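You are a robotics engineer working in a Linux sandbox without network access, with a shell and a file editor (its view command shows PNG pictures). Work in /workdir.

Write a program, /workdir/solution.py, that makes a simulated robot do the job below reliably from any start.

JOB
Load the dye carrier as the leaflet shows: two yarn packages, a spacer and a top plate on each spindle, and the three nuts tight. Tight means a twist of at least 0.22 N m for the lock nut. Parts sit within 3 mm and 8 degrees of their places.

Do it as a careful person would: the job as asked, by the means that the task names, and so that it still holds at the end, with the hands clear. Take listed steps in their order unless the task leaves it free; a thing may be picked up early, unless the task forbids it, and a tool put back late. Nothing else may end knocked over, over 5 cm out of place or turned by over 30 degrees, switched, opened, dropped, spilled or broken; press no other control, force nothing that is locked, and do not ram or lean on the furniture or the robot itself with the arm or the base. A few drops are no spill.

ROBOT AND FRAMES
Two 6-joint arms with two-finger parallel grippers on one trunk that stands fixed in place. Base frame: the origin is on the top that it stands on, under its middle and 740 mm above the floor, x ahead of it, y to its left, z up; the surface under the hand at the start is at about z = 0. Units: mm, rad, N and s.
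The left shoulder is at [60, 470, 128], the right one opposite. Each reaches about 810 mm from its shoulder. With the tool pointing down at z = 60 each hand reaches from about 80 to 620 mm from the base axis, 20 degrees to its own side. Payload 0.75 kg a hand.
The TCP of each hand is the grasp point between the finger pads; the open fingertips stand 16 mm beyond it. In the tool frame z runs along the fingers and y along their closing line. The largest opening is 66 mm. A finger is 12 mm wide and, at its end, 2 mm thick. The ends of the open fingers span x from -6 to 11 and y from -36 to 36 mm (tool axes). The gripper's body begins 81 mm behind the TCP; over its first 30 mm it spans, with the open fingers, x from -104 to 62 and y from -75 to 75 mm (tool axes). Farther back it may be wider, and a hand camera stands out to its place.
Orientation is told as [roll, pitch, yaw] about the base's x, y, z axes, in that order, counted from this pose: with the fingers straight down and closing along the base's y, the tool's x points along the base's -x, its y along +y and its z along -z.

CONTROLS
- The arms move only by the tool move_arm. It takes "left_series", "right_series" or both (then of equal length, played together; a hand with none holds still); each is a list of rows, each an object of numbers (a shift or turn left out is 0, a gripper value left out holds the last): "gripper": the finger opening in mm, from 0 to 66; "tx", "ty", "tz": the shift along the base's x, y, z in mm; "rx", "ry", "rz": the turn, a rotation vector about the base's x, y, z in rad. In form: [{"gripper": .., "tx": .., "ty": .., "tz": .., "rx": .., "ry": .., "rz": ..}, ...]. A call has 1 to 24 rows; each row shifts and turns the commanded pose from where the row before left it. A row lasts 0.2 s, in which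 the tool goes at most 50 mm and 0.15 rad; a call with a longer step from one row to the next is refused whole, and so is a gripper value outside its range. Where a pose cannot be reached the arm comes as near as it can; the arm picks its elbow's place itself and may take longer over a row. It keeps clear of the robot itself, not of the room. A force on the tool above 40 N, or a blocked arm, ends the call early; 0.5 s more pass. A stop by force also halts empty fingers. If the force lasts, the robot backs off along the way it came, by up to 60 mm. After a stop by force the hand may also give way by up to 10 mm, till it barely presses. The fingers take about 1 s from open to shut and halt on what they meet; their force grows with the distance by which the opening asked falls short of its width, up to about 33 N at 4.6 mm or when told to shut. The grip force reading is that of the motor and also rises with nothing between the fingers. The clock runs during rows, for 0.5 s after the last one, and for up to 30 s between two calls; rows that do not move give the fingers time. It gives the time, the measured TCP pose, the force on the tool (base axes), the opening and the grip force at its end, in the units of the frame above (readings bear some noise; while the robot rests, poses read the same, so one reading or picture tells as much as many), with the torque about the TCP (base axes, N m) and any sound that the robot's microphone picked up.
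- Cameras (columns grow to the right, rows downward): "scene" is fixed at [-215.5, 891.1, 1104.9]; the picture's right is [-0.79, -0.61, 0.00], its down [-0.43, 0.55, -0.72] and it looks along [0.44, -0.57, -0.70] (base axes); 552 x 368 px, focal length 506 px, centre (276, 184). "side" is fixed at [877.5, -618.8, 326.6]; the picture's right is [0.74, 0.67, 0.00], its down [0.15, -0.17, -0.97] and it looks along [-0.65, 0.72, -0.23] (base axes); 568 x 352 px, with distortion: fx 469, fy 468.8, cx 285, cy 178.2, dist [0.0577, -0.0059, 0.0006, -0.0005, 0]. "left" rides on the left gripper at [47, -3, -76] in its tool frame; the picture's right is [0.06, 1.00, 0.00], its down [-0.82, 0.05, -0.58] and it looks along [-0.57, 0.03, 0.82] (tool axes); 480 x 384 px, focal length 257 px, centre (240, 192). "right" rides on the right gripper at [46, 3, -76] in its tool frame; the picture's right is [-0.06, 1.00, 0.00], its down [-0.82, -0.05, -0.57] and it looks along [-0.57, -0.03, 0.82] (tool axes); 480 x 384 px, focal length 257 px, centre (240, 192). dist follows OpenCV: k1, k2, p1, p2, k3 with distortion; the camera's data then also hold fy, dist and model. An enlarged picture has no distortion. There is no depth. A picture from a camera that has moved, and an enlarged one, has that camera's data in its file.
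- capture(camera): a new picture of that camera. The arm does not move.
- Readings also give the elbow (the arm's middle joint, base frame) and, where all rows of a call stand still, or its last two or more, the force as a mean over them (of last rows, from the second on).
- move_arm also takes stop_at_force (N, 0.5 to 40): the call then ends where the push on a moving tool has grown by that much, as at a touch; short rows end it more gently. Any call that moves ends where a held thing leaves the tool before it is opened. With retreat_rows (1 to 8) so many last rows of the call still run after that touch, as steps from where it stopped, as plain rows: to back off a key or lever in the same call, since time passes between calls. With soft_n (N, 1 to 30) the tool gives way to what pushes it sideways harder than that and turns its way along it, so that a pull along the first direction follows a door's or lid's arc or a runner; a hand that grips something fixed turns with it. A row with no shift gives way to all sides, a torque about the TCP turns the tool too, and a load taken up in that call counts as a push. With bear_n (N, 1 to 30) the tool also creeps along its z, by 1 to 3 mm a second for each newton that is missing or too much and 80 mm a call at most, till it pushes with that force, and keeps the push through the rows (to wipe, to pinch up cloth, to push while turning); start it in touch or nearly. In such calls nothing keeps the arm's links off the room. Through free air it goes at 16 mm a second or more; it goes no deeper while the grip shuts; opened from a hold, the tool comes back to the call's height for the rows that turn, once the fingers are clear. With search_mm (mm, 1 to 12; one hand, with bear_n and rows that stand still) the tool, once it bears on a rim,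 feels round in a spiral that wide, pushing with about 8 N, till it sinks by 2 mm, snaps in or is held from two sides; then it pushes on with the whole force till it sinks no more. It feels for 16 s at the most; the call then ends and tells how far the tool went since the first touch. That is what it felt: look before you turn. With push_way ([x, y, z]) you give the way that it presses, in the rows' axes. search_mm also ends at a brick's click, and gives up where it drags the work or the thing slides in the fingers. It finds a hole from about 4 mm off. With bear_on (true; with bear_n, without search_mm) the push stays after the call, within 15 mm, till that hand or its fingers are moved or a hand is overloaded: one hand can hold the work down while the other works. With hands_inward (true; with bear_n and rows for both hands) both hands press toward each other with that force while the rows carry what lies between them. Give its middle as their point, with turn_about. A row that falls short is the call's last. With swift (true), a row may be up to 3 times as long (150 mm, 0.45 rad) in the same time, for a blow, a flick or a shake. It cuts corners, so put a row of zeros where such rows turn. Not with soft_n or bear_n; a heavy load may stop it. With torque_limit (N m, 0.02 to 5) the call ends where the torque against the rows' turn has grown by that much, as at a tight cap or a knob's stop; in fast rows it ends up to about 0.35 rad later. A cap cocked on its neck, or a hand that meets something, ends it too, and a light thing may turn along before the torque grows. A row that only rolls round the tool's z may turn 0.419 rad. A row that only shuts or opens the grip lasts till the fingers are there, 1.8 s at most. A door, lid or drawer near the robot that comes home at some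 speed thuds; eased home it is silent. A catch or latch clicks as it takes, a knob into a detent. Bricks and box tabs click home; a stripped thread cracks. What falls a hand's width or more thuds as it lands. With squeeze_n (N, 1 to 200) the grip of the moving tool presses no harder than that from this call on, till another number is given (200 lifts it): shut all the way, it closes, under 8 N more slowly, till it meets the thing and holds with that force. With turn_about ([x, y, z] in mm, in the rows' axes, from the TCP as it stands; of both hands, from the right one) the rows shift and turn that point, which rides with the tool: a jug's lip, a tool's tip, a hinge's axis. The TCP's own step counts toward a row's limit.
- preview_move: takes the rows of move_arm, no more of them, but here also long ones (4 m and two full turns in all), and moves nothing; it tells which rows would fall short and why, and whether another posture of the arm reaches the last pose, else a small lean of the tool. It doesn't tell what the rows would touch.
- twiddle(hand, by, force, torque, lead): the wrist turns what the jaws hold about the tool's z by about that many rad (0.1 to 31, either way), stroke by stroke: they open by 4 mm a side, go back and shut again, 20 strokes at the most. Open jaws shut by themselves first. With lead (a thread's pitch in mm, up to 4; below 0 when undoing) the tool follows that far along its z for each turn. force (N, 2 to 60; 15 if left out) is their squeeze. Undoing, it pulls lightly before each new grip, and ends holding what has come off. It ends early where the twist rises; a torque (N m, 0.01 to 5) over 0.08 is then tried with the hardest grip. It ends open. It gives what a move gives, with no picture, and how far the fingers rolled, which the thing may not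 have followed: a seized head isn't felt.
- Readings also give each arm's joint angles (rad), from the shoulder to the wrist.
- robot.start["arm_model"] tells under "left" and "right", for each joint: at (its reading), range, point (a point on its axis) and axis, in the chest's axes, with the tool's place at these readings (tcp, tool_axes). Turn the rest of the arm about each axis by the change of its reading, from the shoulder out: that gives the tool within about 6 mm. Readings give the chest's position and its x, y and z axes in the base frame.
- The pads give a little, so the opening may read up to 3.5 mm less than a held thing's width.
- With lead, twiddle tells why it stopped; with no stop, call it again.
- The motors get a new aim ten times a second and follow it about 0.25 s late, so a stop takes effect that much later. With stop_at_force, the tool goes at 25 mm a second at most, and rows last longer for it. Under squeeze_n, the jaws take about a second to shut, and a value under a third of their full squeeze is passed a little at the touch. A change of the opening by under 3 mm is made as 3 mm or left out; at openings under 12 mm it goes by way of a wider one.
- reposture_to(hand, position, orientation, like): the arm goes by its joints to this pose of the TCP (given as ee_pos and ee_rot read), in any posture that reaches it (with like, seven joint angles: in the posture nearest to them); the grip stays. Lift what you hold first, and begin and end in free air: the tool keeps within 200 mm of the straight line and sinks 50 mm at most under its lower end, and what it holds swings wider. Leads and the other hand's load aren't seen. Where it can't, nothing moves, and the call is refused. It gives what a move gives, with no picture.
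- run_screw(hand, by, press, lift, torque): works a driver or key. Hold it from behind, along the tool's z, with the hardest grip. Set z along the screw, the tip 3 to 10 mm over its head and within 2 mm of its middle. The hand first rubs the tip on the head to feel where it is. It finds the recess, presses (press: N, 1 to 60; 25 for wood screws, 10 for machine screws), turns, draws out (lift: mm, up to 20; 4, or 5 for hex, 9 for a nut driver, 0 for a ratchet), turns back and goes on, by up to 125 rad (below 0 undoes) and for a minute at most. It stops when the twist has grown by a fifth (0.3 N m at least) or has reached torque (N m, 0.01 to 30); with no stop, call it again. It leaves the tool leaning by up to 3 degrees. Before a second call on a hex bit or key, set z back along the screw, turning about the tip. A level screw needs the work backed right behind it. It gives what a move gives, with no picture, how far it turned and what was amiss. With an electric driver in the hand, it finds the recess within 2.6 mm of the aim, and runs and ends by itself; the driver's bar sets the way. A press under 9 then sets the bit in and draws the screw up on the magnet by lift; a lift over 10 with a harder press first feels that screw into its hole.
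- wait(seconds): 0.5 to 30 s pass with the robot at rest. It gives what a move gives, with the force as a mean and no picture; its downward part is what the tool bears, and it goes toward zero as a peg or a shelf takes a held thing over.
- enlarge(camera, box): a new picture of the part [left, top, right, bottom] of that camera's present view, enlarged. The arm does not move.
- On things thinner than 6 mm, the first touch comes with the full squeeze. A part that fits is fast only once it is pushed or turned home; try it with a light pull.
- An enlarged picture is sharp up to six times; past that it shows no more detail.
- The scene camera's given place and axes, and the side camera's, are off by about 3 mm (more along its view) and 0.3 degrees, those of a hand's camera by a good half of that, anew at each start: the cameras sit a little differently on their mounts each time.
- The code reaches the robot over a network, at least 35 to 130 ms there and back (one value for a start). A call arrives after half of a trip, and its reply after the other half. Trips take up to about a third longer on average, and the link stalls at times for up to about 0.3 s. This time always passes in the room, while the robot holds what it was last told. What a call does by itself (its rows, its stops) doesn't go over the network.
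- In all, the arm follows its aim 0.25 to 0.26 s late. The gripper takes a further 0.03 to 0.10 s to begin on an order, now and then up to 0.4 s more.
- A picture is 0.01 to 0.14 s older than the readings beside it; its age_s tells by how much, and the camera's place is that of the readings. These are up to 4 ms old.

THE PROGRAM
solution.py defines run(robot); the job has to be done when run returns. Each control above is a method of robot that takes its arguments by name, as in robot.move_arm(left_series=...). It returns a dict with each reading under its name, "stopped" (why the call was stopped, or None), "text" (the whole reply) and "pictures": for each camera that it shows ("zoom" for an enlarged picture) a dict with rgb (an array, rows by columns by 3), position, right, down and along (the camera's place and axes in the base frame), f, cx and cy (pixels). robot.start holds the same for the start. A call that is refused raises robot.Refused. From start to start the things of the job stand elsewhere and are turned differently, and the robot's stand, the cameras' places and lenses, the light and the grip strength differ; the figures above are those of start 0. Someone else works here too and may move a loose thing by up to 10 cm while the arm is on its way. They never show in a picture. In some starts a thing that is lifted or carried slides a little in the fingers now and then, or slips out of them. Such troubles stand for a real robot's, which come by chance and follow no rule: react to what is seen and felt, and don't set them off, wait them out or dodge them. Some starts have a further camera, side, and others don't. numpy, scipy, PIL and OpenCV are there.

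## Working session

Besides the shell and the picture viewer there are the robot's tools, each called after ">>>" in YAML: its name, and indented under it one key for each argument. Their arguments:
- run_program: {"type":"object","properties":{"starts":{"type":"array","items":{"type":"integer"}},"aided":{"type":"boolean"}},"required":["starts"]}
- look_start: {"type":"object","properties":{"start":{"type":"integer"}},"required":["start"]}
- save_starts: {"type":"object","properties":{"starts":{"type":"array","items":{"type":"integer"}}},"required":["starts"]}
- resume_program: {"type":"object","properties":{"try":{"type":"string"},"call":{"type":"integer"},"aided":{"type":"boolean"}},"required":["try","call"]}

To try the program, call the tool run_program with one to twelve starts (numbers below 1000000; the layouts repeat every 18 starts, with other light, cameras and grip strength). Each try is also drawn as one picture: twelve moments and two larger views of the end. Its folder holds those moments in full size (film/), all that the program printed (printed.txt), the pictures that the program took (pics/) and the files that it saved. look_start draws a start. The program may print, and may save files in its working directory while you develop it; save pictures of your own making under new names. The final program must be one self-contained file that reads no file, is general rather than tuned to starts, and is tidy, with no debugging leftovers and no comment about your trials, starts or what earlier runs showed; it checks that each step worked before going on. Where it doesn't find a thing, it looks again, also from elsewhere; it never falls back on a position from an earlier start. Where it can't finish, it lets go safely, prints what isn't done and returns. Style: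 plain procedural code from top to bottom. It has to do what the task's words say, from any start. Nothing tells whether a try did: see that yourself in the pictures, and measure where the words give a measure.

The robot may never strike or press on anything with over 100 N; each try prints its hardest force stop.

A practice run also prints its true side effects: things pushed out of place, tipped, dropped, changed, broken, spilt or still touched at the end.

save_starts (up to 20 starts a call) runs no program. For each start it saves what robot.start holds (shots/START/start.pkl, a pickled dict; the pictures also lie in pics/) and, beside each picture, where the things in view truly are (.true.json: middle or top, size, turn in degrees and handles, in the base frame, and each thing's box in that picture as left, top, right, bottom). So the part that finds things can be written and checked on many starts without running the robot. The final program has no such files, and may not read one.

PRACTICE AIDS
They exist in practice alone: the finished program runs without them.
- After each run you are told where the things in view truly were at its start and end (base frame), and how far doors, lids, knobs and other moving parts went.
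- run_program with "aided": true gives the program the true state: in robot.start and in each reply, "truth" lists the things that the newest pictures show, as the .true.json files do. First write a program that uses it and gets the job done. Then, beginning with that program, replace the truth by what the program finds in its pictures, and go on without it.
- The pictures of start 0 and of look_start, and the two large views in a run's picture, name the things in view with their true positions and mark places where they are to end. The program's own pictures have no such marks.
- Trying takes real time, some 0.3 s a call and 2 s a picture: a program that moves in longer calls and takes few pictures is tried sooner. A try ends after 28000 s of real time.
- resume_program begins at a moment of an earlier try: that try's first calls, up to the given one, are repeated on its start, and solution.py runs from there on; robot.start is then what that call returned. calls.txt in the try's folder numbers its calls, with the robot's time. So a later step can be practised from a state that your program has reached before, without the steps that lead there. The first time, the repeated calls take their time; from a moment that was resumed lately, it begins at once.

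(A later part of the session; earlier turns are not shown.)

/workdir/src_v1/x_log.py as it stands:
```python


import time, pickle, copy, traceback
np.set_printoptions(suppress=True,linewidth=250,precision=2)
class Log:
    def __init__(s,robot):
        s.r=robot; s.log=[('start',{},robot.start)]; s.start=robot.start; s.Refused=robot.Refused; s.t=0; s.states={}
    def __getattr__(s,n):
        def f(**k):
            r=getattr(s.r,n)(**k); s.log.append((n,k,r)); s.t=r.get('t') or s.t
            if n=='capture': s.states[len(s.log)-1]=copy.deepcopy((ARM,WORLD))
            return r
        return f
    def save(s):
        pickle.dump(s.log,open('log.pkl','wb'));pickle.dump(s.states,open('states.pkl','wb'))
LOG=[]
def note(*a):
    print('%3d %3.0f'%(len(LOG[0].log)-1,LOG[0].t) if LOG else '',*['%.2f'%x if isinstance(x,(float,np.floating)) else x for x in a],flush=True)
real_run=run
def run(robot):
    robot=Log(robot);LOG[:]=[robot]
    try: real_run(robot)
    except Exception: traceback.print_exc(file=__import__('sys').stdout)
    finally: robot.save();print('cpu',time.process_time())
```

```bash
cd /workdir; ls; wc -l src/*; cat build.sh; cat src/p0_head.py src/p1_arm.py
```

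```text
a1.py
a2.py
a3.py
a4.py
a5.py
a6.py
build.sh
d_survey.py
devlib.py
dump.py
dv.py
geo.py
kin.py
m1.py
mot0.py
mot1.py
pics
rd.py
reach.py
runs
shots
solution.py
src
src_v1
start0
t_cal.py
t_cal2.py
t_cal3.py
t_cal4.py
t_cal5.py
t_cal6.py
t_car.py
t_first.py
t_hand.py
t_nut.py
t_plan.py
t_tilt.py
t_zone.py
t_zone2.py
t_zone3.py
v
vis0.py
   28 src/p0_head.py
  287 src/p1_arm.py
  221 src/p2_plan.py
  396 src/p3_vision.py
  143 src/p4_measure.py
  239 src/p5_job.py
   45 src/p6_nuts.py
   23 src/p7_run.py
   58 src/x_aided.py
   24 src/x_log.py
   42 src/x_one.py
   22 src/x_probe.py
   17 src/x_survey.py
   35 src/x_zone.py
 1580 total
#!/bin/bash
# dev build: all parts + logging (+ extra files)
cd /workdir/src; cat p*.py "$@" x_log.py > ../solution.py; cd ..; python3 -c "import solution"
"""Load the dye carrier: cotton packages, spacers, polyester packages, top plates and lock nuts.

Lengths are in mm and angles in rad, in the base frame unless a name or comment says otherwise.
"""
import cv2
import numpy as np
from scipy.optimize import least_squares
from scipy.spatial.transform import Rotation

UP = np.array([0.0, 0.0, 1.0])
HANDS = ('left', 'right')

# The parts in the leaflet's order. A part's place is the middle of its top face.
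ORDER = ('cotton', 'spacer', 'polyester', 'plate', 'nut')
HEIGHT = {'cotton': 60, 'spacer': 10, 'polyester': 44, 'plate': 14, 'nut': 15}
RADIUS = {'cotton': 27, 'spacer': 23, 'polyester': 27, 'plate': 25, 'nut': 15}
GRIP_WIDTH = {'cotton': 52.3, 'spacer': 44.4, 'polyester': 52.3, 'plate': 22.8, 'nut': 28.5}
OPENING = {'cotton': 66, 'spacer': 56, 'polyester': 66, 'plate': 36, 'nut': 40}
SEATED_TOP = {'washer': 31, 'cotton': 91, 'spacer': 101, 'polyester': 145, 'plate': 159, 'nut': 184}
TRAY_FLOOR = 5
SPINDLE_TIP = 180
SPINDLE_CIRCLE = 58
CARRIER_RADIUS = 94

ARM = {}
WORLD = {}


# ---------------------------------------------------------------- kinematics
# Joint vectors hold waist, shoulder, elbow, forearm roll, wrist pitch and wrist roll, with signs
# chosen so that both arms share one model.

MOVING_JOINTS = [0, 1, 3, 4, 5, 6]
FINGERS_DOWN = np.diag([-1.0, 1.0, -1.0])
DEAD_BAND = np.array([3.0, 17.0, 9.0, 4.0, 4.0, 4.0]) * 1e-3
WAIST_LIMIT = 1.34


def norm(v):
    return float(np.linalg.norm(v))


def unit(v):
    return np.asarray(v, float) / norm(v)


def turn(vector):
    return cv2.Rodrigues(np.asarray(vector, float))[0]


def turn_vector(matrix):
    return Rotation.from_matrix(matrix).as_rotvec()


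def turn_onto(a, b):
    """The smallest rotation that takes the unit vector a to the unit vector b."""
    cross = np.cross(a, b)
    if norm(cross) < 1e-9:
        return np.eye(3) if a @ b > 0 else np.diag([1.0, -1.0, -1.0])
    return turn(unit(cross) * np.arctan2(norm(cross), a @ b))


def about_y(a):
    c, s = np.cos(a), np.sin(a)
    return np.array([[c, 0, s], [0, 1, 0], [-s, 0, c]])


def about_z(a):
    c, s = np.cos(a), np.sin(a)
    return np.array([[c, -s, 0], [s, c, 0], [0, 0, 1]])


def wrapped(a):
    return (a + np.pi) % (2 * np.pi) - np.pi


def set_up_arm(start, hand):
    model = start['arm_model'][hand]
    points = np.array(model['point']) + start['chest position']
    side = np.sign(model['axis'][0][2])
    signs = np.array([side, 1, 1, side, 1, side])
    limits = np.sort(np.array(model['range'])[MOVING_JOINTS] * signs[:, None], axis=1)
    limits[0] = -WAIST_LIMIT, WAIST_LIMIT
    upper = points[3] - points[1]
    ARM[hand] = arm = {
        'signs': signs,
        'limits': limits,
        'shoulder': points[1],
        'upper': norm(upper),
        'lean': np.arccos(unit(upper)[2]) - model['at'][1],
        'fore': norm(points[5] - points[3]),
        'hand': norm(np.array(model['tcp']) + start['chest position'] - points[5]),
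        'offsets': np.zeros(6),
        'mount': np.zeros(6),
        'backlash': 0.0,
        'slack': 0.0,
        'side': np.zeros(6),
        'lag': np.c_[[0, 0.012, 0.003, 0, 0, 0], [0, 6e-5, 1e-5, 0, 0, 0], DEAD_BAND],
        'lag_doubt': np.array([np.diag([0.008, gain, 0.3 * band]) ** 2 for gain, band in
                               zip([0, 5e-5, 4e-5, 1e-4, 1e-4, 0], DEAD_BAND)]),
        'opening': start[hand + '_gripper_width'],
        'held': None,
    }
    arm['joints'] = np.array(start[hand + '_joint angles'])[MOVING_JOINTS] * signs
    arm['command'] = arm['joints'].copy()


def forward(hand, q):
    """TCP, tool axes, elbow and wrist for the joint vector q."""
    arm = ARM[hand]
    waist = about_z(q[0])
    elbow = arm['shoulder'] + arm['upper'] * (waist @ about_y(q[1] + arm['lean']))[:, 2]
    fore = waist @ about_y(q[1] + q[2])
    wrist = elbow + arm['fore'] * fore[:, 2]
    axes = fore @ about_z(q[3]) @ about_y(q[4]) @ about_z(q[5])
    return wrist + arm['hand'] * axes[:, 2], axes, elbow, wrist


def inverse(hand, tcp, axes, near=None):
    """The elbow-up joint vector for a tool pose, or None where the arm is too short."""
    arm = ARM[hand]
    reach = tcp - arm['hand'] * axes[:, 2] - arm['shoulder']
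    a, b, d = arm['upper'], arm['fore'], norm(reach)
    if not abs(a - b) + 1 < d < a + b:
        return None
    waist = np.arctan2(reach[1], reach[0])
    upper = np.arctan2(norm(reach[:2]), reach[2]) - np.arccos((a * a + d * d - b * b) / (2 * a * d))
    fore = upper + np.arccos((d * d - a * a - b * b) / (2 * a * b))
    m = (about_z(waist) @ about_y(fore)).T @ axes
    q = np.array([waist, upper - arm['lean'], fore - upper + arm['lean'], np.arctan2(m[1, 2], m[0, 2]),
                  np.arccos(np.clip(m[2, 2], -1, 1)), np.arctan2(m[2, 1], -m[2, 0])])
    return q if near is None else near + wrapped(q - near)


def correction(hand):
    """What has to be added to the joint readings to give the true joint angles."""
    arm = ARM[hand]
    return arm['offsets'] - [arm['backlash'] * arm['slack'], 0, 0, 0, 0, 0]


def true_joints(hand):
    return ARM[hand]['joints'] + correction(hand)


def tool_pose(hand):
    return forward(hand, true_joints(hand))[:2]


def limit_margin(hand, q):
    """How far the true joint vector q stays from the joints' stops."""
    reading = q - ARM[hand]['offsets']
    limits = ARM[hand]['limits']
    return min((reading - limits[:, 0]).min(), (limits[:, 1] - reading).min())


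def elbow_bend(hand, q):
    return q[2] - ARM[hand]['lean'] - max(ARM[hand]['offsets'][2], 0)


# ---------------------------------------------------------------- motion
# The soft joints rest off their command by a sag, which grows with the lever of the arm's weight,
# and by a friction band. Both are learned from every move and added to the next command.

def lag_terms(hand, q, side):
    tcp, axes, elbow, wrist = forward(hand, q)
    outward = about_z(q[0])[:, 0]
    weight = wrist + 80 * axes[:, 2]
    fall = np.cross(weight - wrist, -UP)
    pitch_axis = axes @ about_z(-q[5])[:, 1]
    levers = [0, ((weight + elbow) / 2 - ARM[hand]['shoulder']) @ outward * 1.4 - 300,
              (weight - elbow) @ outward - 280, fall @ unit(wrist - elbow), fall @ pitch_axis, 0]
    return np.c_[np.ones(6), levers, -side]


def command_for(hand, q, side):
    arm = ARM[hand]
    aim = q - (lag_terms(hand, q, side) * arm['lag']).sum(axis=1)
    return np.clip(aim, arm['limits'][:, 0] + 0.004, arm['limits'][:, 1] - 0.004)


def learn_lag(hand, travels):
    arm = ARM[hand]
    terms = lag_terms(hand, arm['joints'], arm['side'])
    for j, travel in enumerate(travels):
        doubt = arm['lag_doubt'][j]
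        doubt += np.diag([0.0007 + 0.004 * min(abs(travel), 1), 0, 0.0002]) ** 2
        if travel * arm['side'][j] > 0.002:
            gain = doubt @ terms[j] / (terms[j] @ doubt @ terms[j] + 0.002 ** 2)
            surprise = arm['joints'][j] - arm['command'][j] - terms[j] @ arm['lag'][j]
            arm['lag'][j] += gain * np.clip(surprise, -0.025, 0.025)
            doubt -= np.outer(gain, terms[j] @ doubt)


def take_readings(reply):
    for hand, arm in ARM.items():
        q = np.array(reply[hand + '_joint angles'])[MOVING_JOINTS] * arm['signs']
        arm['slack'] = np.clip(arm['slack'] + (q[0] - arm['joints'][0]) / max(arm['backlash'], 1e-3), -1, 1)
        arm['joints'] = q
        arm['opening'] = reply[hand + '_gripper_width']
        arm['torque'] = np.array(reply[hand + '_ft_torque'])
        arm['force'] = np.array(reply[hand + '_ft_force'])
    return reply


def reading_for(hand, q):
    """The joint readings at which the arm will truly stand at q, coming from where it is."""
    arm = ARM[hand]
    travel = q[0] - true_joints(hand)[0]
    slack = np.sign(travel) if abs(travel) > 0.001 else arm['slack']
    return q - arm['offsets'] + [arm['backlash'] * slack, 0, 0, 0, 0, 0]


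def finish_move(hand, reply, command, side):
    """Note the arm's new command, and tell whether the move ran to its end."""
    arm = ARM[hand]
    arrived = not reply['stopped'] and 'out of reach' not in reply['text']
    arm['side'] = side * arrived
    arm['command'] = command if arrived else command_for(hand, arm['joints'], arm['side'])
    if not arrived: note('STOP', hand, reply['stopped'], [line for line in reply['text'].split('\n') if 'reach' in line])
    return arrived


def rows_between(a, b):
    shift, spin = b[0] - a[0], turn_vector(b[1] @ a[1].T)
    count = int(max(norm(shift) / 49, norm(spin) / 0.147)) + 1
    return [dict(zip(('tx', 'ty', 'tz', 'rx', 'ry', 'rz'), (np.r_[shift, spin] / count).tolist()))
            for _ in range(count)]


def follow(robot, hand, path, free=True, opening=None):
    """Move through a list of true joint vectors. `free` says that the hand touches nothing."""
    arm = ARM[hand]
    before = goal = arm['joints']
    command, side = arm['command'], arm['side']
    rows = [] if opening is None else [{'gripper': opening}]
    for q in path:
        reading = reading_for(hand, q)
        side = np.where(np.abs(reading - goal) > 0.0015 / len(path), np.sign(reading - goal), side)
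        aim = command_for(hand, reading, side)
        rows += rows_between(forward(hand, command), forward(hand, aim))
        goal, command = reading, aim
    rows.append({})
    for first in range(0, len(rows), 24):
        reply = take_readings(robot.move_arm(**{hand + '_series': rows[first:first + 24]}))
        if not finish_move(hand, reply, command, side):
            return False
    if free:
        learn_lag(hand, goal - before)
    return True


def joint_line(a, b, step):
    return list(np.linspace(a, b, int(np.abs(b - a).max() / step) + 2)[1:])


def swing(robot, hand, q):
    """Go quickly to the true joint vector q; shoulder and elbow rather end too high than too low."""
    arm = ARM[hand]
    goal = reading_for(hand, q)
    travel = np.where(np.abs(goal - arm['joints']) > 0.06, goal - arm['joints'], 0)
    side = np.where(travel, np.sign(travel), [0, -1, -1, 0, 0, 0])
    command = command_for(hand, goal, side)
    tcp, axes = forward(hand, command)[:2]
    try:
        reply = take_readings(robot.reposture_to(
            hand=hand, position=tcp.tolist(),
            orientation=Rotation.from_matrix(axes @ FINGERS_DOWN).as_euler('xyz').tolist(),
            like=np.insert(command * arm['signs'], 2, 0).tolist()))
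    except robot.Refused:
        note('refused', hand, arm['joints'], command)
        return follow(robot, hand, joint_line(true_joints(hand), q, 0.09))
    if not finish_move(hand, reply, command, side):
        return False
    learn_lag(hand, travel)
    return True


def glide(robot, hand, tcp, axes=None, step=30, free=True, opening=None):
    """Move the tool along a straight line, `step` mm a row, as far as the arm reaches."""
    origin, start_axes = tool_pose(hand)
    spin = np.zeros(3) if axes is None else turn_vector(axes @ start_axes.T)
    count = int(max(norm(tcp - origin) / step, norm(spin) / 0.11)) + 1
    shares = np.arange(1, count + 1) / count
    if count > 1:
        shares = np.insert(shares, -1, 1 - 0.3 / count)
    path = [true_joints(hand)]
    for share in shares:
        q = inverse(hand, origin + share * (tcp - origin), turn(share * spin) @ start_axes, path[-1])
        if q is None or np.abs(q - path[-1]).max() > 0.8:
            break
        path.append(q)
    return follow(robot, hand, path[1:], free, opening) and len(path) > len(shares)


def creep(robot, hand, tcp, axes, sides=None):
    """Come down on a pose with each joint arriving from a set side, so that its friction repeats.

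    Without `sides` they are those that the joints keep on the way further down. Gives the sides.
    """
    q = inverse(hand, tcp, axes, true_joints(hand))
    lower = inverse(hand, tcp - 10 * UP, axes, q)
    if q is None or lower is None:
        return sides
    if sides is None:
        sides = np.where(lower - q > [0, -0.002, 0, 0, 0, 0], 1, -1)
    run_up = sides * np.maximum(np.abs(lower - q), 0.01)
    path = joint_line(true_joints(hand), q - run_up, 0.05) + [q - share * run_up for share in (1, 0.55, 0.2, 0)]
    if follow(robot, hand, path, free=False):
        ARM[hand]['lag'][:, 0] += np.clip(true_joints(hand) - q, -0.012, 0.012)
    note('  creep', (true_joints(hand) - q) * 1e3, tool_pose(hand)[0] - tcp)
    return sides


def set_fingers(robot, hand, opening):
    take_readings(robot.move_arm(**{hand + '_series': [{'gripper': opening}]}))
```

```bash
cd /workdir; cat src/p2_plan.py
```

```text
# ---------------------------------------------------------------- clearance and choice of poses

LIFT = 85
BESIDE_PART = (80, 35)
BESIDE_SPINDLE = (32, 60)
HOVER = 9


def box_points(x, y, z):
    """Points on the faces of a box, at most 12 mm apart."""
    grid = np.stack(np.meshgrid(*[np.linspace(a, b, int(abs(b - a) / 12) + 2) for a, b in (x, y, z)]), -1)
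    inside = np.zeros(grid.shape[:3], bool)
    inside[1:-1, 1:-1, 1:-1] = True
    return grid[~inside]


HAND_BODY = np.vstack([
    box_points((-25, 25), (-76, 76), (-98, -72)),
    box_points((-28, 28), (-32, 32), (-235, -98)),
    box_points((-105, -55), (-25, 25), (-145, -83)),
    box_points((-55, 62), (-22, 22), (-111, -81)),
    box_points((25, 62), (-18, 18), (-95, -62)),
])


def finger_points(opening):
    points = []
    for z in np.linspace(16, -62, 9):
        share = min((16 - z) / 61, 1)
        for x in np.linspace(-6 - 18 * share, 6 + 24 * share, 5):
            for y in opening / 2 + np.linspace(0, 2 + 30 * share, 3):
                points += [(x, y, z), (x, -y, z)]
    return np.array(points)


def obstacles(without=None):
    """Everything the hand has to keep off, as upright cylinders (x, y, radius, top)."""
    found = [(0, 0, 35, 900), (0, 0, 65, 70)] + WORLD['clutter']
    found += [(*arm['shoulder'][:2], radius, top) for arm in ARM.values() for radius, top in ((105, 20), (70, 170))]
    for part in WORLD['loose']:
        if part is not without:
            half = HEIGHT[part['kind']] / 2
            middle, lean = part['top'] - half * part['axis'], norm(part['axis'][:2])
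            radius = RADIUS[part['kind']]
            found.append((*middle[:2], radius + half * lean, middle[2] + half * abs(part['axis'][2]) + radius * lean))
    if WORLD['spindles'] is not None:
        found.append((*WORLD['spindles'].mean(axis=0), CARRIER_RADIUS, SEATED_TOP['washer']))
        for place, stack in zip(WORLD['spindles'], WORLD['stacks']):
            found.append((*place, 7, SPINDLE_TIP))
            found += [(*place, RADIUS[kind], SEATED_TOP[kind]) for kind in stack[-3:]]
    return np.array(found, float)


def gap(points, cylinders):
    """The least gap between the points and the cylinders, 99 at the most."""
    low, high = points.min(axis=0), points.max(axis=0)
    apart = np.maximum(low[:2] - cylinders[:, :2], cylinders[:, :2] - high[:2]).max(axis=1) - cylinders[:, 2]
    near = cylinders[np.maximum(apart, low[2] - cylinders[:, 3]) < 99]
    sideways = np.hypot(points[:, :1] - near[:, 0], points[:, 1:2] - near[:, 1]) - near[:, 2]
    return np.maximum(sideways, points[:, 2:] - near[:, 3]).min(initial=99)


def clearance(hand, q, cylinders, fingers):
    """The least gap between the hand and its surroundings; a tray's rim counts as being everywhere."""
    tcp, axes, elbow, wrist = forward(hand, q)
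    body, tips = HAND_BODY @ axes.T + tcp, fingers @ axes.T + tcp
    forearm = np.linspace(wrist, elbow, 12)
    return min(gap(body, cylinders), gap(tips, cylinders) + 2, gap(forearm, cylinders) - 35, body[:, 2].min() - 14)


def planned_grip(kind, tilt):
    """A part's top and axis in the tool frame, for a tool that leans so that its camera is over the bore."""
    if kind in ('cotton', 'polyester'):
        along, depth = max(47 / np.tan(tilt) - 76, -8), 12
    else:
        along, depth = 11, {'spacer': 0.5, 'plate': 0.5, 'nut': 3}[kind]
    axis = np.array([np.sin(tilt), 0, -np.cos(tilt)])
    return {'kind': kind, 'top': np.array([0, 0, along]) + depth * axis, 'axis': axis}


def pose_holding(grip, top, heading, axis=UP):
    """The tool pose that has the gripped part's top and axis there, the fingers pointing along `heading`."""
    upright = turn_onto(grip['axis'], UP)
    axes = turn_onto(UP, axis) @ about_z(heading - np.arctan2(upright[1, 2], upright[0, 2])) @ upright
    return top - axes @ grip['top'], axes


def pose_over_part(grip, part, heading, height, back=0):
    top = part['top'] + height * part['axis'] - back * about_z(heading)[:, 0]
    return pose_holding(grip, top, heading, part['axis'])


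def pose_over_spindle(grip, index, heading, height, back=0):
    top = np.r_[WORLD['spindles'][index], SPINDLE_TIP + height + HEIGHT[grip['kind']]]
    return pose_holding(grip, top - back * about_z(heading)[:, 0], heading)


def posture_cost(hand, q):
    """Zero for an easy posture, rising near full stretch, a straight wrist, a joint's stop or the arm's foot."""
    if q is None or limit_margin(hand, q) < 0.05 or elbow_bend(hand, q) < 0.25 or q[4] < 0.2 or abs(q[3]) > 2:
        return np.inf
    tcp, _, _, wrist = forward(hand, q)
    line = np.linspace(tcp, wrist, 6) - ARM[hand]['shoulder']
    from_foot = np.hypot(np.hypot(*line[:, :2].T), np.maximum(line[:, 2] + 20, 0)).min()
    return (40 * max(0.65 - elbow_bend(hand, q), 0) + 25 * max(0.6 - q[4], 0)
            + 60 * max(0.15 - limit_margin(hand, q), 0) + 2 * max(155 - from_foot, 0))


def shunning(heading, shunned):
    """A cost for having the fingers close along the same line as in an attempt that failed."""
    return sum(40 * np.cos(heading - other) ** 12 for other in shunned)


def plan_release(hand, grip, index, shunned=()):
    """The best way to bring a part down on a spindle: (cost, heading, height of its top at release)."""
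    kind, place = grip['kind'], WORLD['spindles'][index]
    outward = np.arctan2(*(place - ARM[hand]['shoulder'][:2])[::-1])
    cylinders, fingers = obstacles(), finger_points(OPENING[kind])
    own = np.hypot(*(cylinders[:, :2] - place).T) < 1
    cylinders = cylinders[~own | (cylinders[:, 2] < 10)]
    best = (np.inf, None, None)
    for swerve in np.radians([10, 14, 20, 28, 36, 44, 52, 60, 70, 80]):
        for heading in (outward + swerve, outward - swerve):
            way = [inverse(hand, *pose_over_spindle(grip, index, heading, *offset))
                   for offset in ((HOVER + 8,), BESIDE_SPINDLE)]
            cost = max(posture_cost(hand, q) for q in way)
            if cost == np.inf or np.ptp(way, axis=0)[5] > 1:
                continue
            cost += 4 * swerve + shunning(heading, shunned)
            for height in np.arange(SEATED_TOP[kind], SPINDLE_TIP + HEIGHT[kind] - 8, 5):
                if cost + 0.25 * (height - SEATED_TOP[kind]) >= best[0]:
                    break
                q = inverse(hand, *pose_holding(grip, np.r_[place, height], heading))
                if posture_cost(hand, q) < np.inf and clearance(hand, q, cylinders, fingers) > 7:
                    best = (cost + 0.25 * (height - SEATED_TOP[kind]), heading, height)
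    return best


def plan_grasp(hand, grip, part, wrist_roll):
    """The best heading to grip a part from: (cost, heading)."""
    cylinders, fingers = obstacles(part), finger_points(OPENING[part['kind']])
    best = (np.inf, None)
    for heading in np.radians(np.arange(0, 360, 7.5)):
        way = [inverse(hand, *pose_over_part(grip, part, heading, *offset)) for offset in ((0,), (LIFT,), BESIDE_PART)]
        cost = max(posture_cost(hand, q) for q in way)
        if cost == np.inf or np.ptp(way, axis=0)[5] > 1:
            continue
        q = way[0]
        cost += 1.2 * abs(q[5] - wrist_roll) + 2 * abs(q[3]) + shunning(heading, part.get('shunned', ()))
        tcp, axes, _, wrist = forward(hand, q)
        cost += 0.3 * max(wrist[0] - max(part['top'][0], 380), 0)
        cost += 3 * max(5 - gap(fingers @ axes.T + tcp, WORLD['rims']), 0)
        if cost < best[0]:
            room = min(clearance(hand, q, cylinders, fingers) for q in way)
            cost += 2 * max(12 - room, 0) if room > 3 else np.inf
            best = min(best, (cost, heading), key=lambda choice: choice[0])
    return best


def plan_transfer(kind, index):
    """The cheapest way to take a loose part to a spindle: (cost, hand, part, grip, heading of the grasp)."""
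    best = (np.inf, None, None, None, None)
    for hand in HANDS:
        side = np.sign(ARM[hand]['shoulder'][1])
        for tilt in (30, 33, 36, 39, 42):
            grip = planned_grip(kind, np.radians(tilt))
            cost, heading, height = plan_release(hand, grip, index)
            cost += 0.7 * (tilt - 30)
            for part in WORLD['loose']:
                across = 10 * (side * part['top'][1] < 0)
                if part['kind'] == kind and cost + across < best[0]:
                    q = inverse(hand, *pose_holding(grip, np.r_[WORLD['spindles'][index], height], heading))
                    extra, grasp = plan_grasp(hand, grip, part, q[5])
                    if cost + across + extra < best[0]:
                        best = (cost + across + extra, hand, part, grip, grasp)
    return best


def path_risk(hand, a, b):
    """How much the joints' straight way from a to b grazes things, given that the arm may sag."""
    arm = ARM[hand]
    cylinders, points = obstacles() + (0, 0, 0, 16), finger_points(arm['opening'])
    if arm['held']:
        kind, top, axis = (arm['held'][key] for key in ('kind', 'top', 'axis'))
        rim = np.vstack([circle(top - depth * axis, axis, share * RADIUS[kind], 16)
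                         for depth in (0, HEIGHT[kind] / 2, HEIGHT[kind]) for share in (0.3, 0.65, 1)])
        points = np.vstack([points, rim])
    return sum(max(12 - clearance(hand, q, cylinders, points), 0) ** 2 for q in joint_line(a, b, 0.04))


def circle(centre, axis, radius, count):
    angles = np.arange(count) * 2 * np.pi / count
    return centre + radius * np.c_[np.cos(angles), np.sin(angles), 0 * angles] @ turn_onto(UP, axis).T


def raised(hand, q, height):
    """The pose q with its TCP at least that high, drawn toward the shoulder if the arm is too short."""
    tcp, axes = forward(hand, q)[:2]
    inward = unit(np.r_[ARM[hand]['shoulder'][:2] - tcp[:2], 0])
    for back in range(0, 200, 10):
        high = inverse(hand, np.r_[tcp[:2], max(tcp[2], height)] + back * inward, axes, q)
        if high is not None and elbow_bend(hand, high) > 0.3:
            limits = ARM[hand]['limits'] + ARM[hand]['offsets'][:, None]
            return np.clip(high, limits[:, 0] + 0.04, limits[:, 1] - 0.04)
    return q


def travel(robot, hand, goal):
    """Go to the true joint vector `goal`, over raised way points where the direct way is not clear."""
    start = true_joints(hand)
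    routes = [[goal]]
    for height in (170, 240, 280, 320):
        first, last = raised(hand, start, height), raised(hand, goal, height)
        routes += [[first, goal], [last, goal], [first, last, goal]]
    best = (np.inf, None)
    for route in sorted(routes, key=len):
        if best[0] > 10 * len(route):
            risk = 10 * len(route) + sum(path_risk(hand, a, b) for a, b in zip([start] + route, route))
            best = min(best, (risk, route), key=lambda choice: choice[0])
    if best[0] > 30: note('travel', hand, len(best[1]), best[0])
    return all(swing(robot, hand, q) for q in best[1])
```

```bash
cd /workdir; cat src/p3_vision.py
```

```text
# ---------------------------------------------------------------- pictures

BLURS = (8.0, 4.0, 2.0, 1.0)


def make_view(hand, picture):
    """A hand camera's picture with the arm's state, the pixels free of the fingers and its edges."""
    arm = ARM[hand]
    tcp, axes = forward(hand, arm['joints'])[:2]
    given = Rotation.from_matrix(np.c_[picture['right'], picture['down'], picture['along']]).as_matrix()
    view = {'hand': hand, 'joints': arm['joints'].copy(), 'slack': arm['slack'], 'jitter': np.zeros(6),
            'mount': (axes.T @ (picture['position'] - tcp), axes.T @ given),
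            'rgb': np.asarray(picture['rgb'], np.float32), 'f': picture['f'],
            'centre': np.array([picture['cx'], picture['cy']]) - 0.5}
    view['free'] = np.ones(view['rgb'].shape[:2], np.float32)
    fingers = (finger_points(arm['opening']) - view['mount'][0]) @ view['mount'][1]
    for points in (fingers[0::2], fingers[1::2]):
        points = points[points[:, 2] > 8]
        pixels = view['centre'] + view['f'] * points[:, :2] / points[:, 2:]
        cv2.fillConvexPoly(view['free'], cv2.convexHull(pixels.astype(np.int32)), 0)
    view['edges'] = edge_fields(view['rgb'], view['free'])
    place_camera(view)
    return view


def place_camera(view):
    """Set the camera's true place and axes from the arm's present calibration."""
    arm = ARM[view['hand']]
    q = view['joints'] + view['jitter'] + arm['offsets'] - [arm['backlash'] * view['slack'], 0, 0, 0, 0, 0]
    tcp, axes = view['tool'] = forward(view['hand'], q)[:2]
    view['eye'] = tcp + axes @ (view['mount'][0] + arm['mount'][:3])
    view['axes'] = axes @ view['mount'][1] @ turn(arm['mount'][3:])


def project(view, points):
    local = (points - view['eye']) @ view['axes']
    return view['centre'] + view['f'] * local[..., :2] / np.maximum(local[..., 2:], 1e-3)


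def point_at_height(view, pixel, height):
    ray = view['axes'] @ np.r_[(pixel - view['centre']) / view['f'], 1]
    return view['eye'] + ray * (height - view['eye'][2]) / ray[2]


def sample(image, pixels):
    pixels = np.clip(pixels, -9, 9000).astype(np.float32)
    return cv2.remap(image, pixels if pixels.ndim == 3 else pixels[None], None, cv2.INTER_LINEAR)


def edge_fields(rgb, free):
    """Thinned colour edges as vectors of their doubled angle, blurred from coarse to fine."""
    smooth = cv2.GaussianBlur(rgb, (0, 0), 0.8)
    dx, dy = (cv2.Scharr(smooth, -1, *way) / 32 for way in ((1, 0), (0, 1)))
    cos, sin = (dx * dx - dy * dy).mean(axis=2), 2 * (dx * dy).mean(axis=2)
    power = np.hypot(cos, sin) + 1e-6
    angle = np.arctan2(sin, cos) / 2
    pixels = np.dstack(np.indices(power.shape)[::-1])
    across = np.dstack([np.cos(angle), np.sin(angle)])
    ridge = (power >= sample(power, pixels + across)) & (power > sample(power, pixels - across))
    strength = np.sqrt(power)
    weight = ridge * free * strength / (strength + 2 + 3 * np.median(strength))
    field = np.dstack([cos, sin]) * (weight / power)[..., None]
    return {blur: cv2.GaussianBlur(field, (0, 0), blur) * np.float32(2.5 * blur) for blur in BLURS}


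# ---------------------------------------------------------------- fitting shapes to edges
# A shape is a list of upright tubes (x, y, bore, radius, low, high) and of circles (x, y, z, radius).

PROFILE = {
    'cotton': [(12.5, 0.3, 4), (24, 4, 56), (27, 7, 53)],
    'polyester': [(12.5, 0.3, 4), (24, 4, 40), (27, 7, 37)],
    'spacer': [(23, 0.5, 9.5)],
    'plate': [(11.85, 0.3, 11), (25, 11, 12.5)],
    'nut': [(14.35, 0.5, 10)],
}
BORE = {'cotton': 6.5, 'polyester': 6.5, 'spacer': 6.5, 'plate': 6.5, 'nut': 5.4}
CHAMFER = {'cotton': 1.2, 'polyester': 1.2, 'spacer': 1.0, 'plate': 0.5, 'nut': 0.85}
RIM = ([(0, 0, -1, CARRIER_RADIUS, 4, 24)], [])
WASHER = ([(0, 0, -1, 14, -3, 0), (0, 0, -1, 6, 0, 20)], [(0, 0, -7, 26)])
TIP = ([(0, 0, -1, 5, -23, -1)], [(0, 0, 0, 4)])


def part_shape(kind, x=0, y=0, z=0):
    bore, chamfer = BORE[kind], CHAMFER[kind]
    tubes = [(x, y, bore, radius, z - low, z - high) for radius, high, low in PROFILE[kind]]
    return tubes, [(x, y, z, bore + chamfer), (x, y, z - chamfer, bore), (x, y, z + chamfer - HEIGHT[kind], bore)]


def spindle_offsets(yaw):
    return circle(np.zeros(3), UP, SPINDLE_CIRCLE, 3) @ about_z(yaw).T


def joined(shapes):
    return [tube for shape in shapes for tube in shape[0]], [ring for shape in shapes for ring in shape[1]]


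def spindle_shape(stack, x=0, y=0):
    bare = ([(x, y, -1, 14, 28, 31), (x, y, -1, 6, 31, 157), (x, y, -1, 5, 157, SPINDLE_TIP - 1)],
            [(x, y, 24, 26), (x, y, SPINDLE_TIP, 4)])
    return joined([bare] + [part_shape(kind, x, y, SEATED_TOP[kind]) for kind in stack])


def carrier_shape():
    return joined([RIM] + [spindle_shape(stack, x, y) for (x, y, _), stack in zip(spindle_offsets(0), WORLD['stacks'])])


def unhidden(points, eye, tubes):
    """Which points can be seen from the eye past all the tubes."""
    seen = np.ones(len(points), bool)
    rays = eye - points
    for x, y, bore, radius, low, high in tubes:
        shares = np.clip(np.sort((np.array([low, high]) - points[:, 2:]) / (rays[:, 2:] + 1e-9), axis=1), 0, 1)
        start = points[:, :2] - (x, y)
        nearest = -(start * rays[:, :2]).sum(axis=1) / ((rays[:, :2] ** 2).sum(axis=1) + 1e-9)
        apart = [np.hypot(*(start + share[:, None] * rays[:, :2]).T)
                 for share in (np.clip(nearest, *shares.T), *shares.T)]
        seen &= ~((shares[:, 1] > shares[:, 0] + 1e-4) & (apart[0] < radius - 0.02)
                  & (np.maximum(*apart[1:]) > bore + 0.02))
    return seen


def outline(shape, eye):
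    """Points and directions of the shape's edges that can be seen from the eye, in the shape's frame."""
    tubes, circles = shape
    points, ways = [], []
    for x, y, z, radius in circles + [(x, y, z, radius) for x, y, _, radius, *ends in tubes for z in ends]:
        rim = circle(np.zeros(3), UP, 1, int(10 * np.sqrt(radius)))
        points.append((x, y, z) + radius * rim)
        ways.append(np.cross(UP, rim))
    for x, y, _, radius, low, high in tubes:
        away, count = norm(eye[:2] - (x, y)), int((high - low) / 4)
        if away > radius and count:
            for side in (-1, 1):
                angle = np.arctan2(eye[1] - y, eye[0] - x) + side * np.arccos(radius / away)
                foot = (x, y, 0) + radius * about_z(angle)[:, 0]
                points.append(foot + np.linspace(low, high, count + 2)[1:-1, None] * UP)
                ways.append(np.tile(UP, (count, 1)))
    points, ways = np.vstack(points), np.vstack(ways)
    seen = unhidden(points, eye, tubes)
    return points[seen], ways[seen]


def edge_match(views, shape, place, frame, steps, blur):
    """The summed edge strength along the shape for each step (shift, turn), its points in sight and in all."""
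    total, in_sight, count = np.zeros(len(steps)), 0, 0
    turns = Rotation.from_rotvec(steps[:, 3:]).as_matrix() @ frame
    middle = steps.mean(axis=0)
    for view in views:
        points, ways = outline(shape, (view['eye'] - place - middle[:3]) @ turn(middle[3:]) @ frame)
        to_camera = (turns.transpose(0, 2, 1) @ view['axes']).astype(np.float32)
        local = points.astype(np.float32) @ to_camera + ((place + steps[:, None, :3] - view['eye']) @ view['axes'])
        flat = local[..., :2] / np.maximum(local[..., 2:], 1)
        pixels = view['centre'] + view['f'] * flat
        way = ways @ to_camera.mean(axis=0)
        way = way[:, :2] - flat.mean(axis=0) * way[:, 2:]
        angle = 2 * np.arctan2(way[:, 1], way[:, 0])
        field = sample(view['edges'][blur], pixels)
        total -= field[..., 0] @ np.cos(angle) + field[..., 1] @ np.sin(angle)
        in_sight += sample(view['free'], pixels.mean(axis=0)).sum()
        count += len(points)
    return total, in_sight, count


def fit_shape(views, shape, place, frame, spread, count=240):
    """Search about a pose, `spread` wide in each of its six numbers, for the best match with the edges.

    Gives the place, the frame, the mean edge strength of the points in sight and their share of all.
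    """
    spread = np.asarray(spread, float)
    reach = max(norm(spread[:2]) * view['f'] / norm(place - view['eye']) for view in views)
    random = np.random.default_rng(0)
    mean, root = np.zeros(6), np.eye(6)
    for blur in [blur for blur in BLURS if blur < max(reach / 2, 2.1)]:
        for _ in range(4):
            draws = random.standard_normal((count // 2, 6)) @ root.T
            draws = mean + np.vstack([draws, -draws])
            score = edge_match(views, shape, place, frame, draws * spread, blur)[0]
            best = draws[np.argsort(0.3 * (draws ** 2).sum(axis=1) - score)[:count // 10]]
            root = np.linalg.cholesky((best - mean).T @ (best - mean) / len(best) + 0.05 * root @ root.T)
            mean = best.mean(axis=0)
    step = mean * spread
    score, in_sight, points = edge_match(views, shape, place, frame, step[None], BLURS[-1])
    return place + step[:3], turn(step[3:]) @ frame, score[0] / max(in_sight, 1), in_sight / max(points, 1)


def fit_part(views, kind, top, axis=UP, shift=3.0, rise=3.0, lean=0.12, count=240):
    spread = [shift, shift, rise, lean, lean, 0]
    top, frame, quality, in_sight = fit_shape(views, part_shape(kind), top, turn_onto(UP, axis), spread, count)
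    return {'kind': kind, 'top': top, 'axis': frame[:, 2], 'quality': quality, 'in_sight': in_sight}


# ---------------------------------------------------------------- finding parts by colour

def ramp(value, low, high):
    return np.clip((value - low) / (high - low), 0, 1)


def colour_rings(view, kind):
    """What a part looks like from above, as (likeness of each pixel, inner radius, outer radius)."""
    red, green, blue = view['rgb'].transpose(2, 0, 1) / 255
    light = view['rgb'].max(axis=2) / 255
    is_red = ramp((red - np.maximum(green, blue)) / (light + 0.08), 0.2, 0.35)
    is_blue = ramp((blue - np.maximum(red, green)) / (light + 0.08), 0.15, 0.3)
    is_pale = ramp(red, 0.3, 0.45) * (1 - is_blue)
    if kind == 'cotton':
        return [(is_red, 7, 12), (is_pale * (1 - is_red), 15, 23)]
    if kind == 'polyester':
        return [(is_blue, 7, 12), (is_pale, 15, 23)]
    if kind == 'spacer':
        is_dark = (1 - ramp(light, 0.42, 0.55)) * (1 - is_blue) * (1 - ramp(green - red, 0.05, 0.1))
        return [(is_dark, 9, 21), (np.maximum(is_blue, ramp(light, 0.35, 0.5)), 26, 31)]
    is_hole = np.maximum(is_blue, ramp(cv2.dilate(light, np.ones((15, 15))) - light, 0.08, 0.2))
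    is_gold = ramp((np.minimum(red, 1.25 * green) - blue) / (light + 0.08), 0.3, 0.45)
    if kind == 'plate':
        is_metal = is_pale * (1 - is_red) * (1 - is_gold)
        return [(is_metal, 8, 11), (is_metal, 12, 19), (is_hole, 0, 4)]
    is_gold = np.maximum(is_gold, ramp(green, 0.95, 0.99))
    return [(is_gold, 7, 13), (1 - is_gold, 18, 22)]


def colour_candidates(view, kind):
    """Places in the work area where the colours fit a part that stands on a tray or on the table."""
    cell = 1.5
    grid = np.stack(np.broadcast_arrays(np.arange(20, 600, cell)[:, None], np.arange(-560, 560, cell),
                                        HEIGHT[kind] + TRAY_FLOOR - 1), axis=-1)
    pixels = project(view, grid)
    free, likeness = sample(view['free'], pixels), 1
    for image, inner, outer in colour_rings(view, kind):
        half = int(outer / cell) + 1
        radii = cell * np.hypot(*np.mgrid[-half:half + 1, -half:half + 1])
        ring = ((radii >= inner) & (radii <= outer)).astype(np.float32)
        ring /= ring.sum()
        likeness *= (cv2.filter2D(sample(image, pixels) * free, -1, ring)
                     / np.maximum(cv2.filter2D(free, -1, ring), 0.7))
    likeness = cv2.GaussianBlur(likeness, (0, 0), 1)
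    found = []
    while likeness.max() > 0.62 and len(found) < 12:
        i, j = np.unravel_index(likeness.argmax(), likeness.shape)
        found.append(grid[i, j])
        cv2.circle(likeness, (int(j), int(i)), 16, 0, -1)
    return found


def sight_parts(view):
    """The loose parts in a picture, as sightings (view, kind, pixel of the top's middle)."""
    fits = [fit_part([view], kind, top, shift=2, rise=6, count=120)
            for kind in ORDER if missing(kind) for top in colour_candidates(view, kind)]
    return [(view, part['kind'], project(view, part['top']))
            for part in fits if part['quality'] > 0.38 and part['in_sight'] > 0.6]


def missing(kind):
    return sum(kind not in stack for stack in WORLD['stacks'])


def find_carrier(views, yaws):
    """Search the work area for the carrier's rim, then among `yaws` for its turn: (middle, yaw, quality)."""
    spindle = spindle_shape(min(WORLD['stacks'], key=len))
    steps = np.array([(x, y, 0, 0, 0, 0) for x in range(-220, 221, 4) for y in range(-180, 181, 4)], float)
    around = np.array([320.0, 20.0, 0.0])
    score = edge_match(views, RIM, around, np.eye(3), steps, 2.0)[0]
    fits = []
    for _ in range(2):
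        step = steps[score.argmax()]
        score[np.abs(steps - step).max(axis=1) < 20] = -np.inf
        feet = np.pad(np.vstack([spindle_offsets(yaw) for yaw in yaws]), ((0, 0), (0, 3)))
        match = edge_match(views, spindle, around + step[:3], np.eye(3), feet, 2.0)[0].reshape(-1, 3).sum(axis=1)
        fits.append(fit_carrier(views, around + step[:3], yaws[match.argmax()]))
    return max(fits, key=lambda fit: fit[2])


def fit_carrier(views, middle, yaw, shift=3.0):
    middle, frame, quality, in_sight = fit_shape(views, carrier_shape(), middle, about_z(yaw),
                                                 [shift, shift, 0, 0, 0, shift / 70], 120)
    return middle, yaw + turn_vector(frame @ about_z(-yaw))[2], quality * min(in_sight * len(views) / 0.15, 1)


# ---------------------------------------------------------------- calibration
# The joints' true zeros, the waist's backlash and the cameras' mounts are found from the way the
# same things lie in pictures taken from different postures.

CALIBRATION_SPREAD = np.r_[[0.04] * 6, [2.0] * 3, [0.004] * 3, 0.005]


def apply_calibration(numbers, views):
    for arm, own in zip(ARM.values(), numbers[:26].reshape(2, 13) * CALIBRATION_SPREAD):
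        arm['offsets'], arm['mount'], arm['backlash'] = own[:6], own[6:12], own[12]
    for view in views:
        place_camera(view)


def softened(errors):
    """Residuals whose squares grow only with the logarithm, so that a false match does little harm."""
    size = (errors ** 2).sum(axis=-1, keepdims=True) / 6 + 1e-12
    return (errors * np.sqrt(np.log1p(size) / size)).ravel()


def sighted_place(sighting):
    view, kind, pixel = sighting
    return point_at_height(view, pixel, HEIGHT[kind] + TRAY_FLOOR)


def matching_pairs(first, second):
    """Pairs of sightings of the same parts in two pictures, by the shift that matches the most."""
    pairs = [(a, b) for a in first for b in second if a[1] == b[1]]
    shifts = np.array([sighted_place(a) - sighted_place(b) for a, b in pairs]).reshape(-1, 3)
    groups = [np.linalg.norm(shifts - shift, axis=1) < 14 for shift in shifts]
    worth = [group.sum() - (norm(shift) / 45) ** 2 for group, shift in zip(groups, shifts)]
    if not pairs or max(worth) < 1.5:
        return []
    return [pair for pair, agrees in zip(pairs, groups[np.argmax(worth)]) if agrees]


def clusters(sightings):
    """Sightings grouped by part, the best attested first."""
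    groups = []
    for sighting in sightings:
        for group in groups:
            if group[0][1] == sighting[1] and norm(sighted_place(group[0]) - sighted_place(sighting)) < 20:
                group.append(sighting)
                break
        else:
            groups.append([sighting])
    return sorted(groups, key=len, reverse=True)


def align_views(views, seen):
    """A first calibration that makes the pictures agree on where the parts stand."""
    pairs = [pair for i, first in enumerate(seen) for second in seen[:i] for pair in matching_pairs(first, second)]
    sightings = {id(sighting): sighting for pair in pairs for sighting in pair}

    def residuals(numbers, scale):
        apply_calibration(numbers, views)
        places = {key: sighted_place(sighting) for key, sighting in sightings.items()}
        return np.r_[numbers, softened(np.array([places[id(a)] - places[id(b)] for a, b in pairs]) / scale)]

    numbers = np.zeros(26)
    for scale in (15, 4):
        numbers = least_squares(residuals, numbers, args=(scale,), max_nfev=8).x
    apply_calibration(numbers, views)
    return numbers


def carrier_marks(middle, yaw):
    """The middles of the three washers, then the three spindle tips."""
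    return np.vstack([middle + spindle_offsets(yaw) + height * UP for height in (SEATED_TOP['washer'], SPINDLE_TIP)])


def sight_carrier_marks(view, middle, yaw):
    found = []
    for index, mark in enumerate(carrier_marks(middle, yaw)):
        if sample(view['free'], project(view, mark[None])).min() == 1:
            shape = WASHER if index < 3 else TIP
            place, _, quality, in_sight = fit_shape([view], shape, mark, np.eye(3), [2, 2, 0, 0, 0, 0], 80)
            if quality > 0.3 and in_sight > 0.7:
                found.append((view, index, project(view, place)))
    return found


def adjust_bundle(numbers, views, groups, carrier, marks):
    """Fit the calibration, the parts' places and the carrier's to all sightings together."""
    heights = np.array([HEIGHT[group[0][1]] + TRAY_FLOOR for group in groups])
    rows = [(view, 6 + index, pixel) for index, group in enumerate(groups) for view, _, pixel in group] + marks
    per_view = [(view, [row[1] for row in rows if row[0] is view],
                 np.array([row[2] for row in rows if row[0] is view]).reshape(-1, 2)) for view in views]

    def residuals(unknown, scale):
        apply_calibration(unknown, views)
        tops = unknown[29:].reshape(-1, 3)
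        places = np.vstack([carrier_marks(np.r_[unknown[26:28], 0], unknown[28]), tops])
        errors = np.vstack([project(view, places[indices]) - pixels for view, indices, pixels in per_view])
        return np.r_[unknown[:26], softened(errors / scale), softened((tops[:, 2:] - heights[:, None]) / (2 * scale))]

    tops = [np.median([sighted_place(sighting) for sighting in group], axis=0) for group in groups]
    unknown = np.r_[numbers, carrier[0][:2], carrier[1], np.ravel(tops)]
    for scale in (1.5, 0.3):
        unknown = least_squares(residuals, unknown, args=(scale,), max_nfev=12).x
    apply_calibration(unknown, views)
    return unknown[:26], (np.r_[unknown[26:28], 0], unknown[28])


def calibrate(views, seen):
    """Calibrate both arms on the survey's pictures. Gives the carrier's middle and yaw, or None."""
    if sum(map(len, seen)) < 20:
        return None
    numbers, carrier, marks = align_views(views, seen), (np.zeros(3), 0), []
    for stage in range(3):
        groups = [group for group in clusters(sum(seen, [])) if len(group) > 1]
        if stage == 1:
            carrier = find_carrier(views, np.radians(np.arange(0, 120, 2)))
            if carrier[2] < 0.2:
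                return None
        if stage:
            marks = [mark for view in views for mark in sight_carrier_marks(view, *carrier[:2])]
        numbers, carrier = adjust_bundle(numbers, views, groups, carrier, marks)
    return carrier
```

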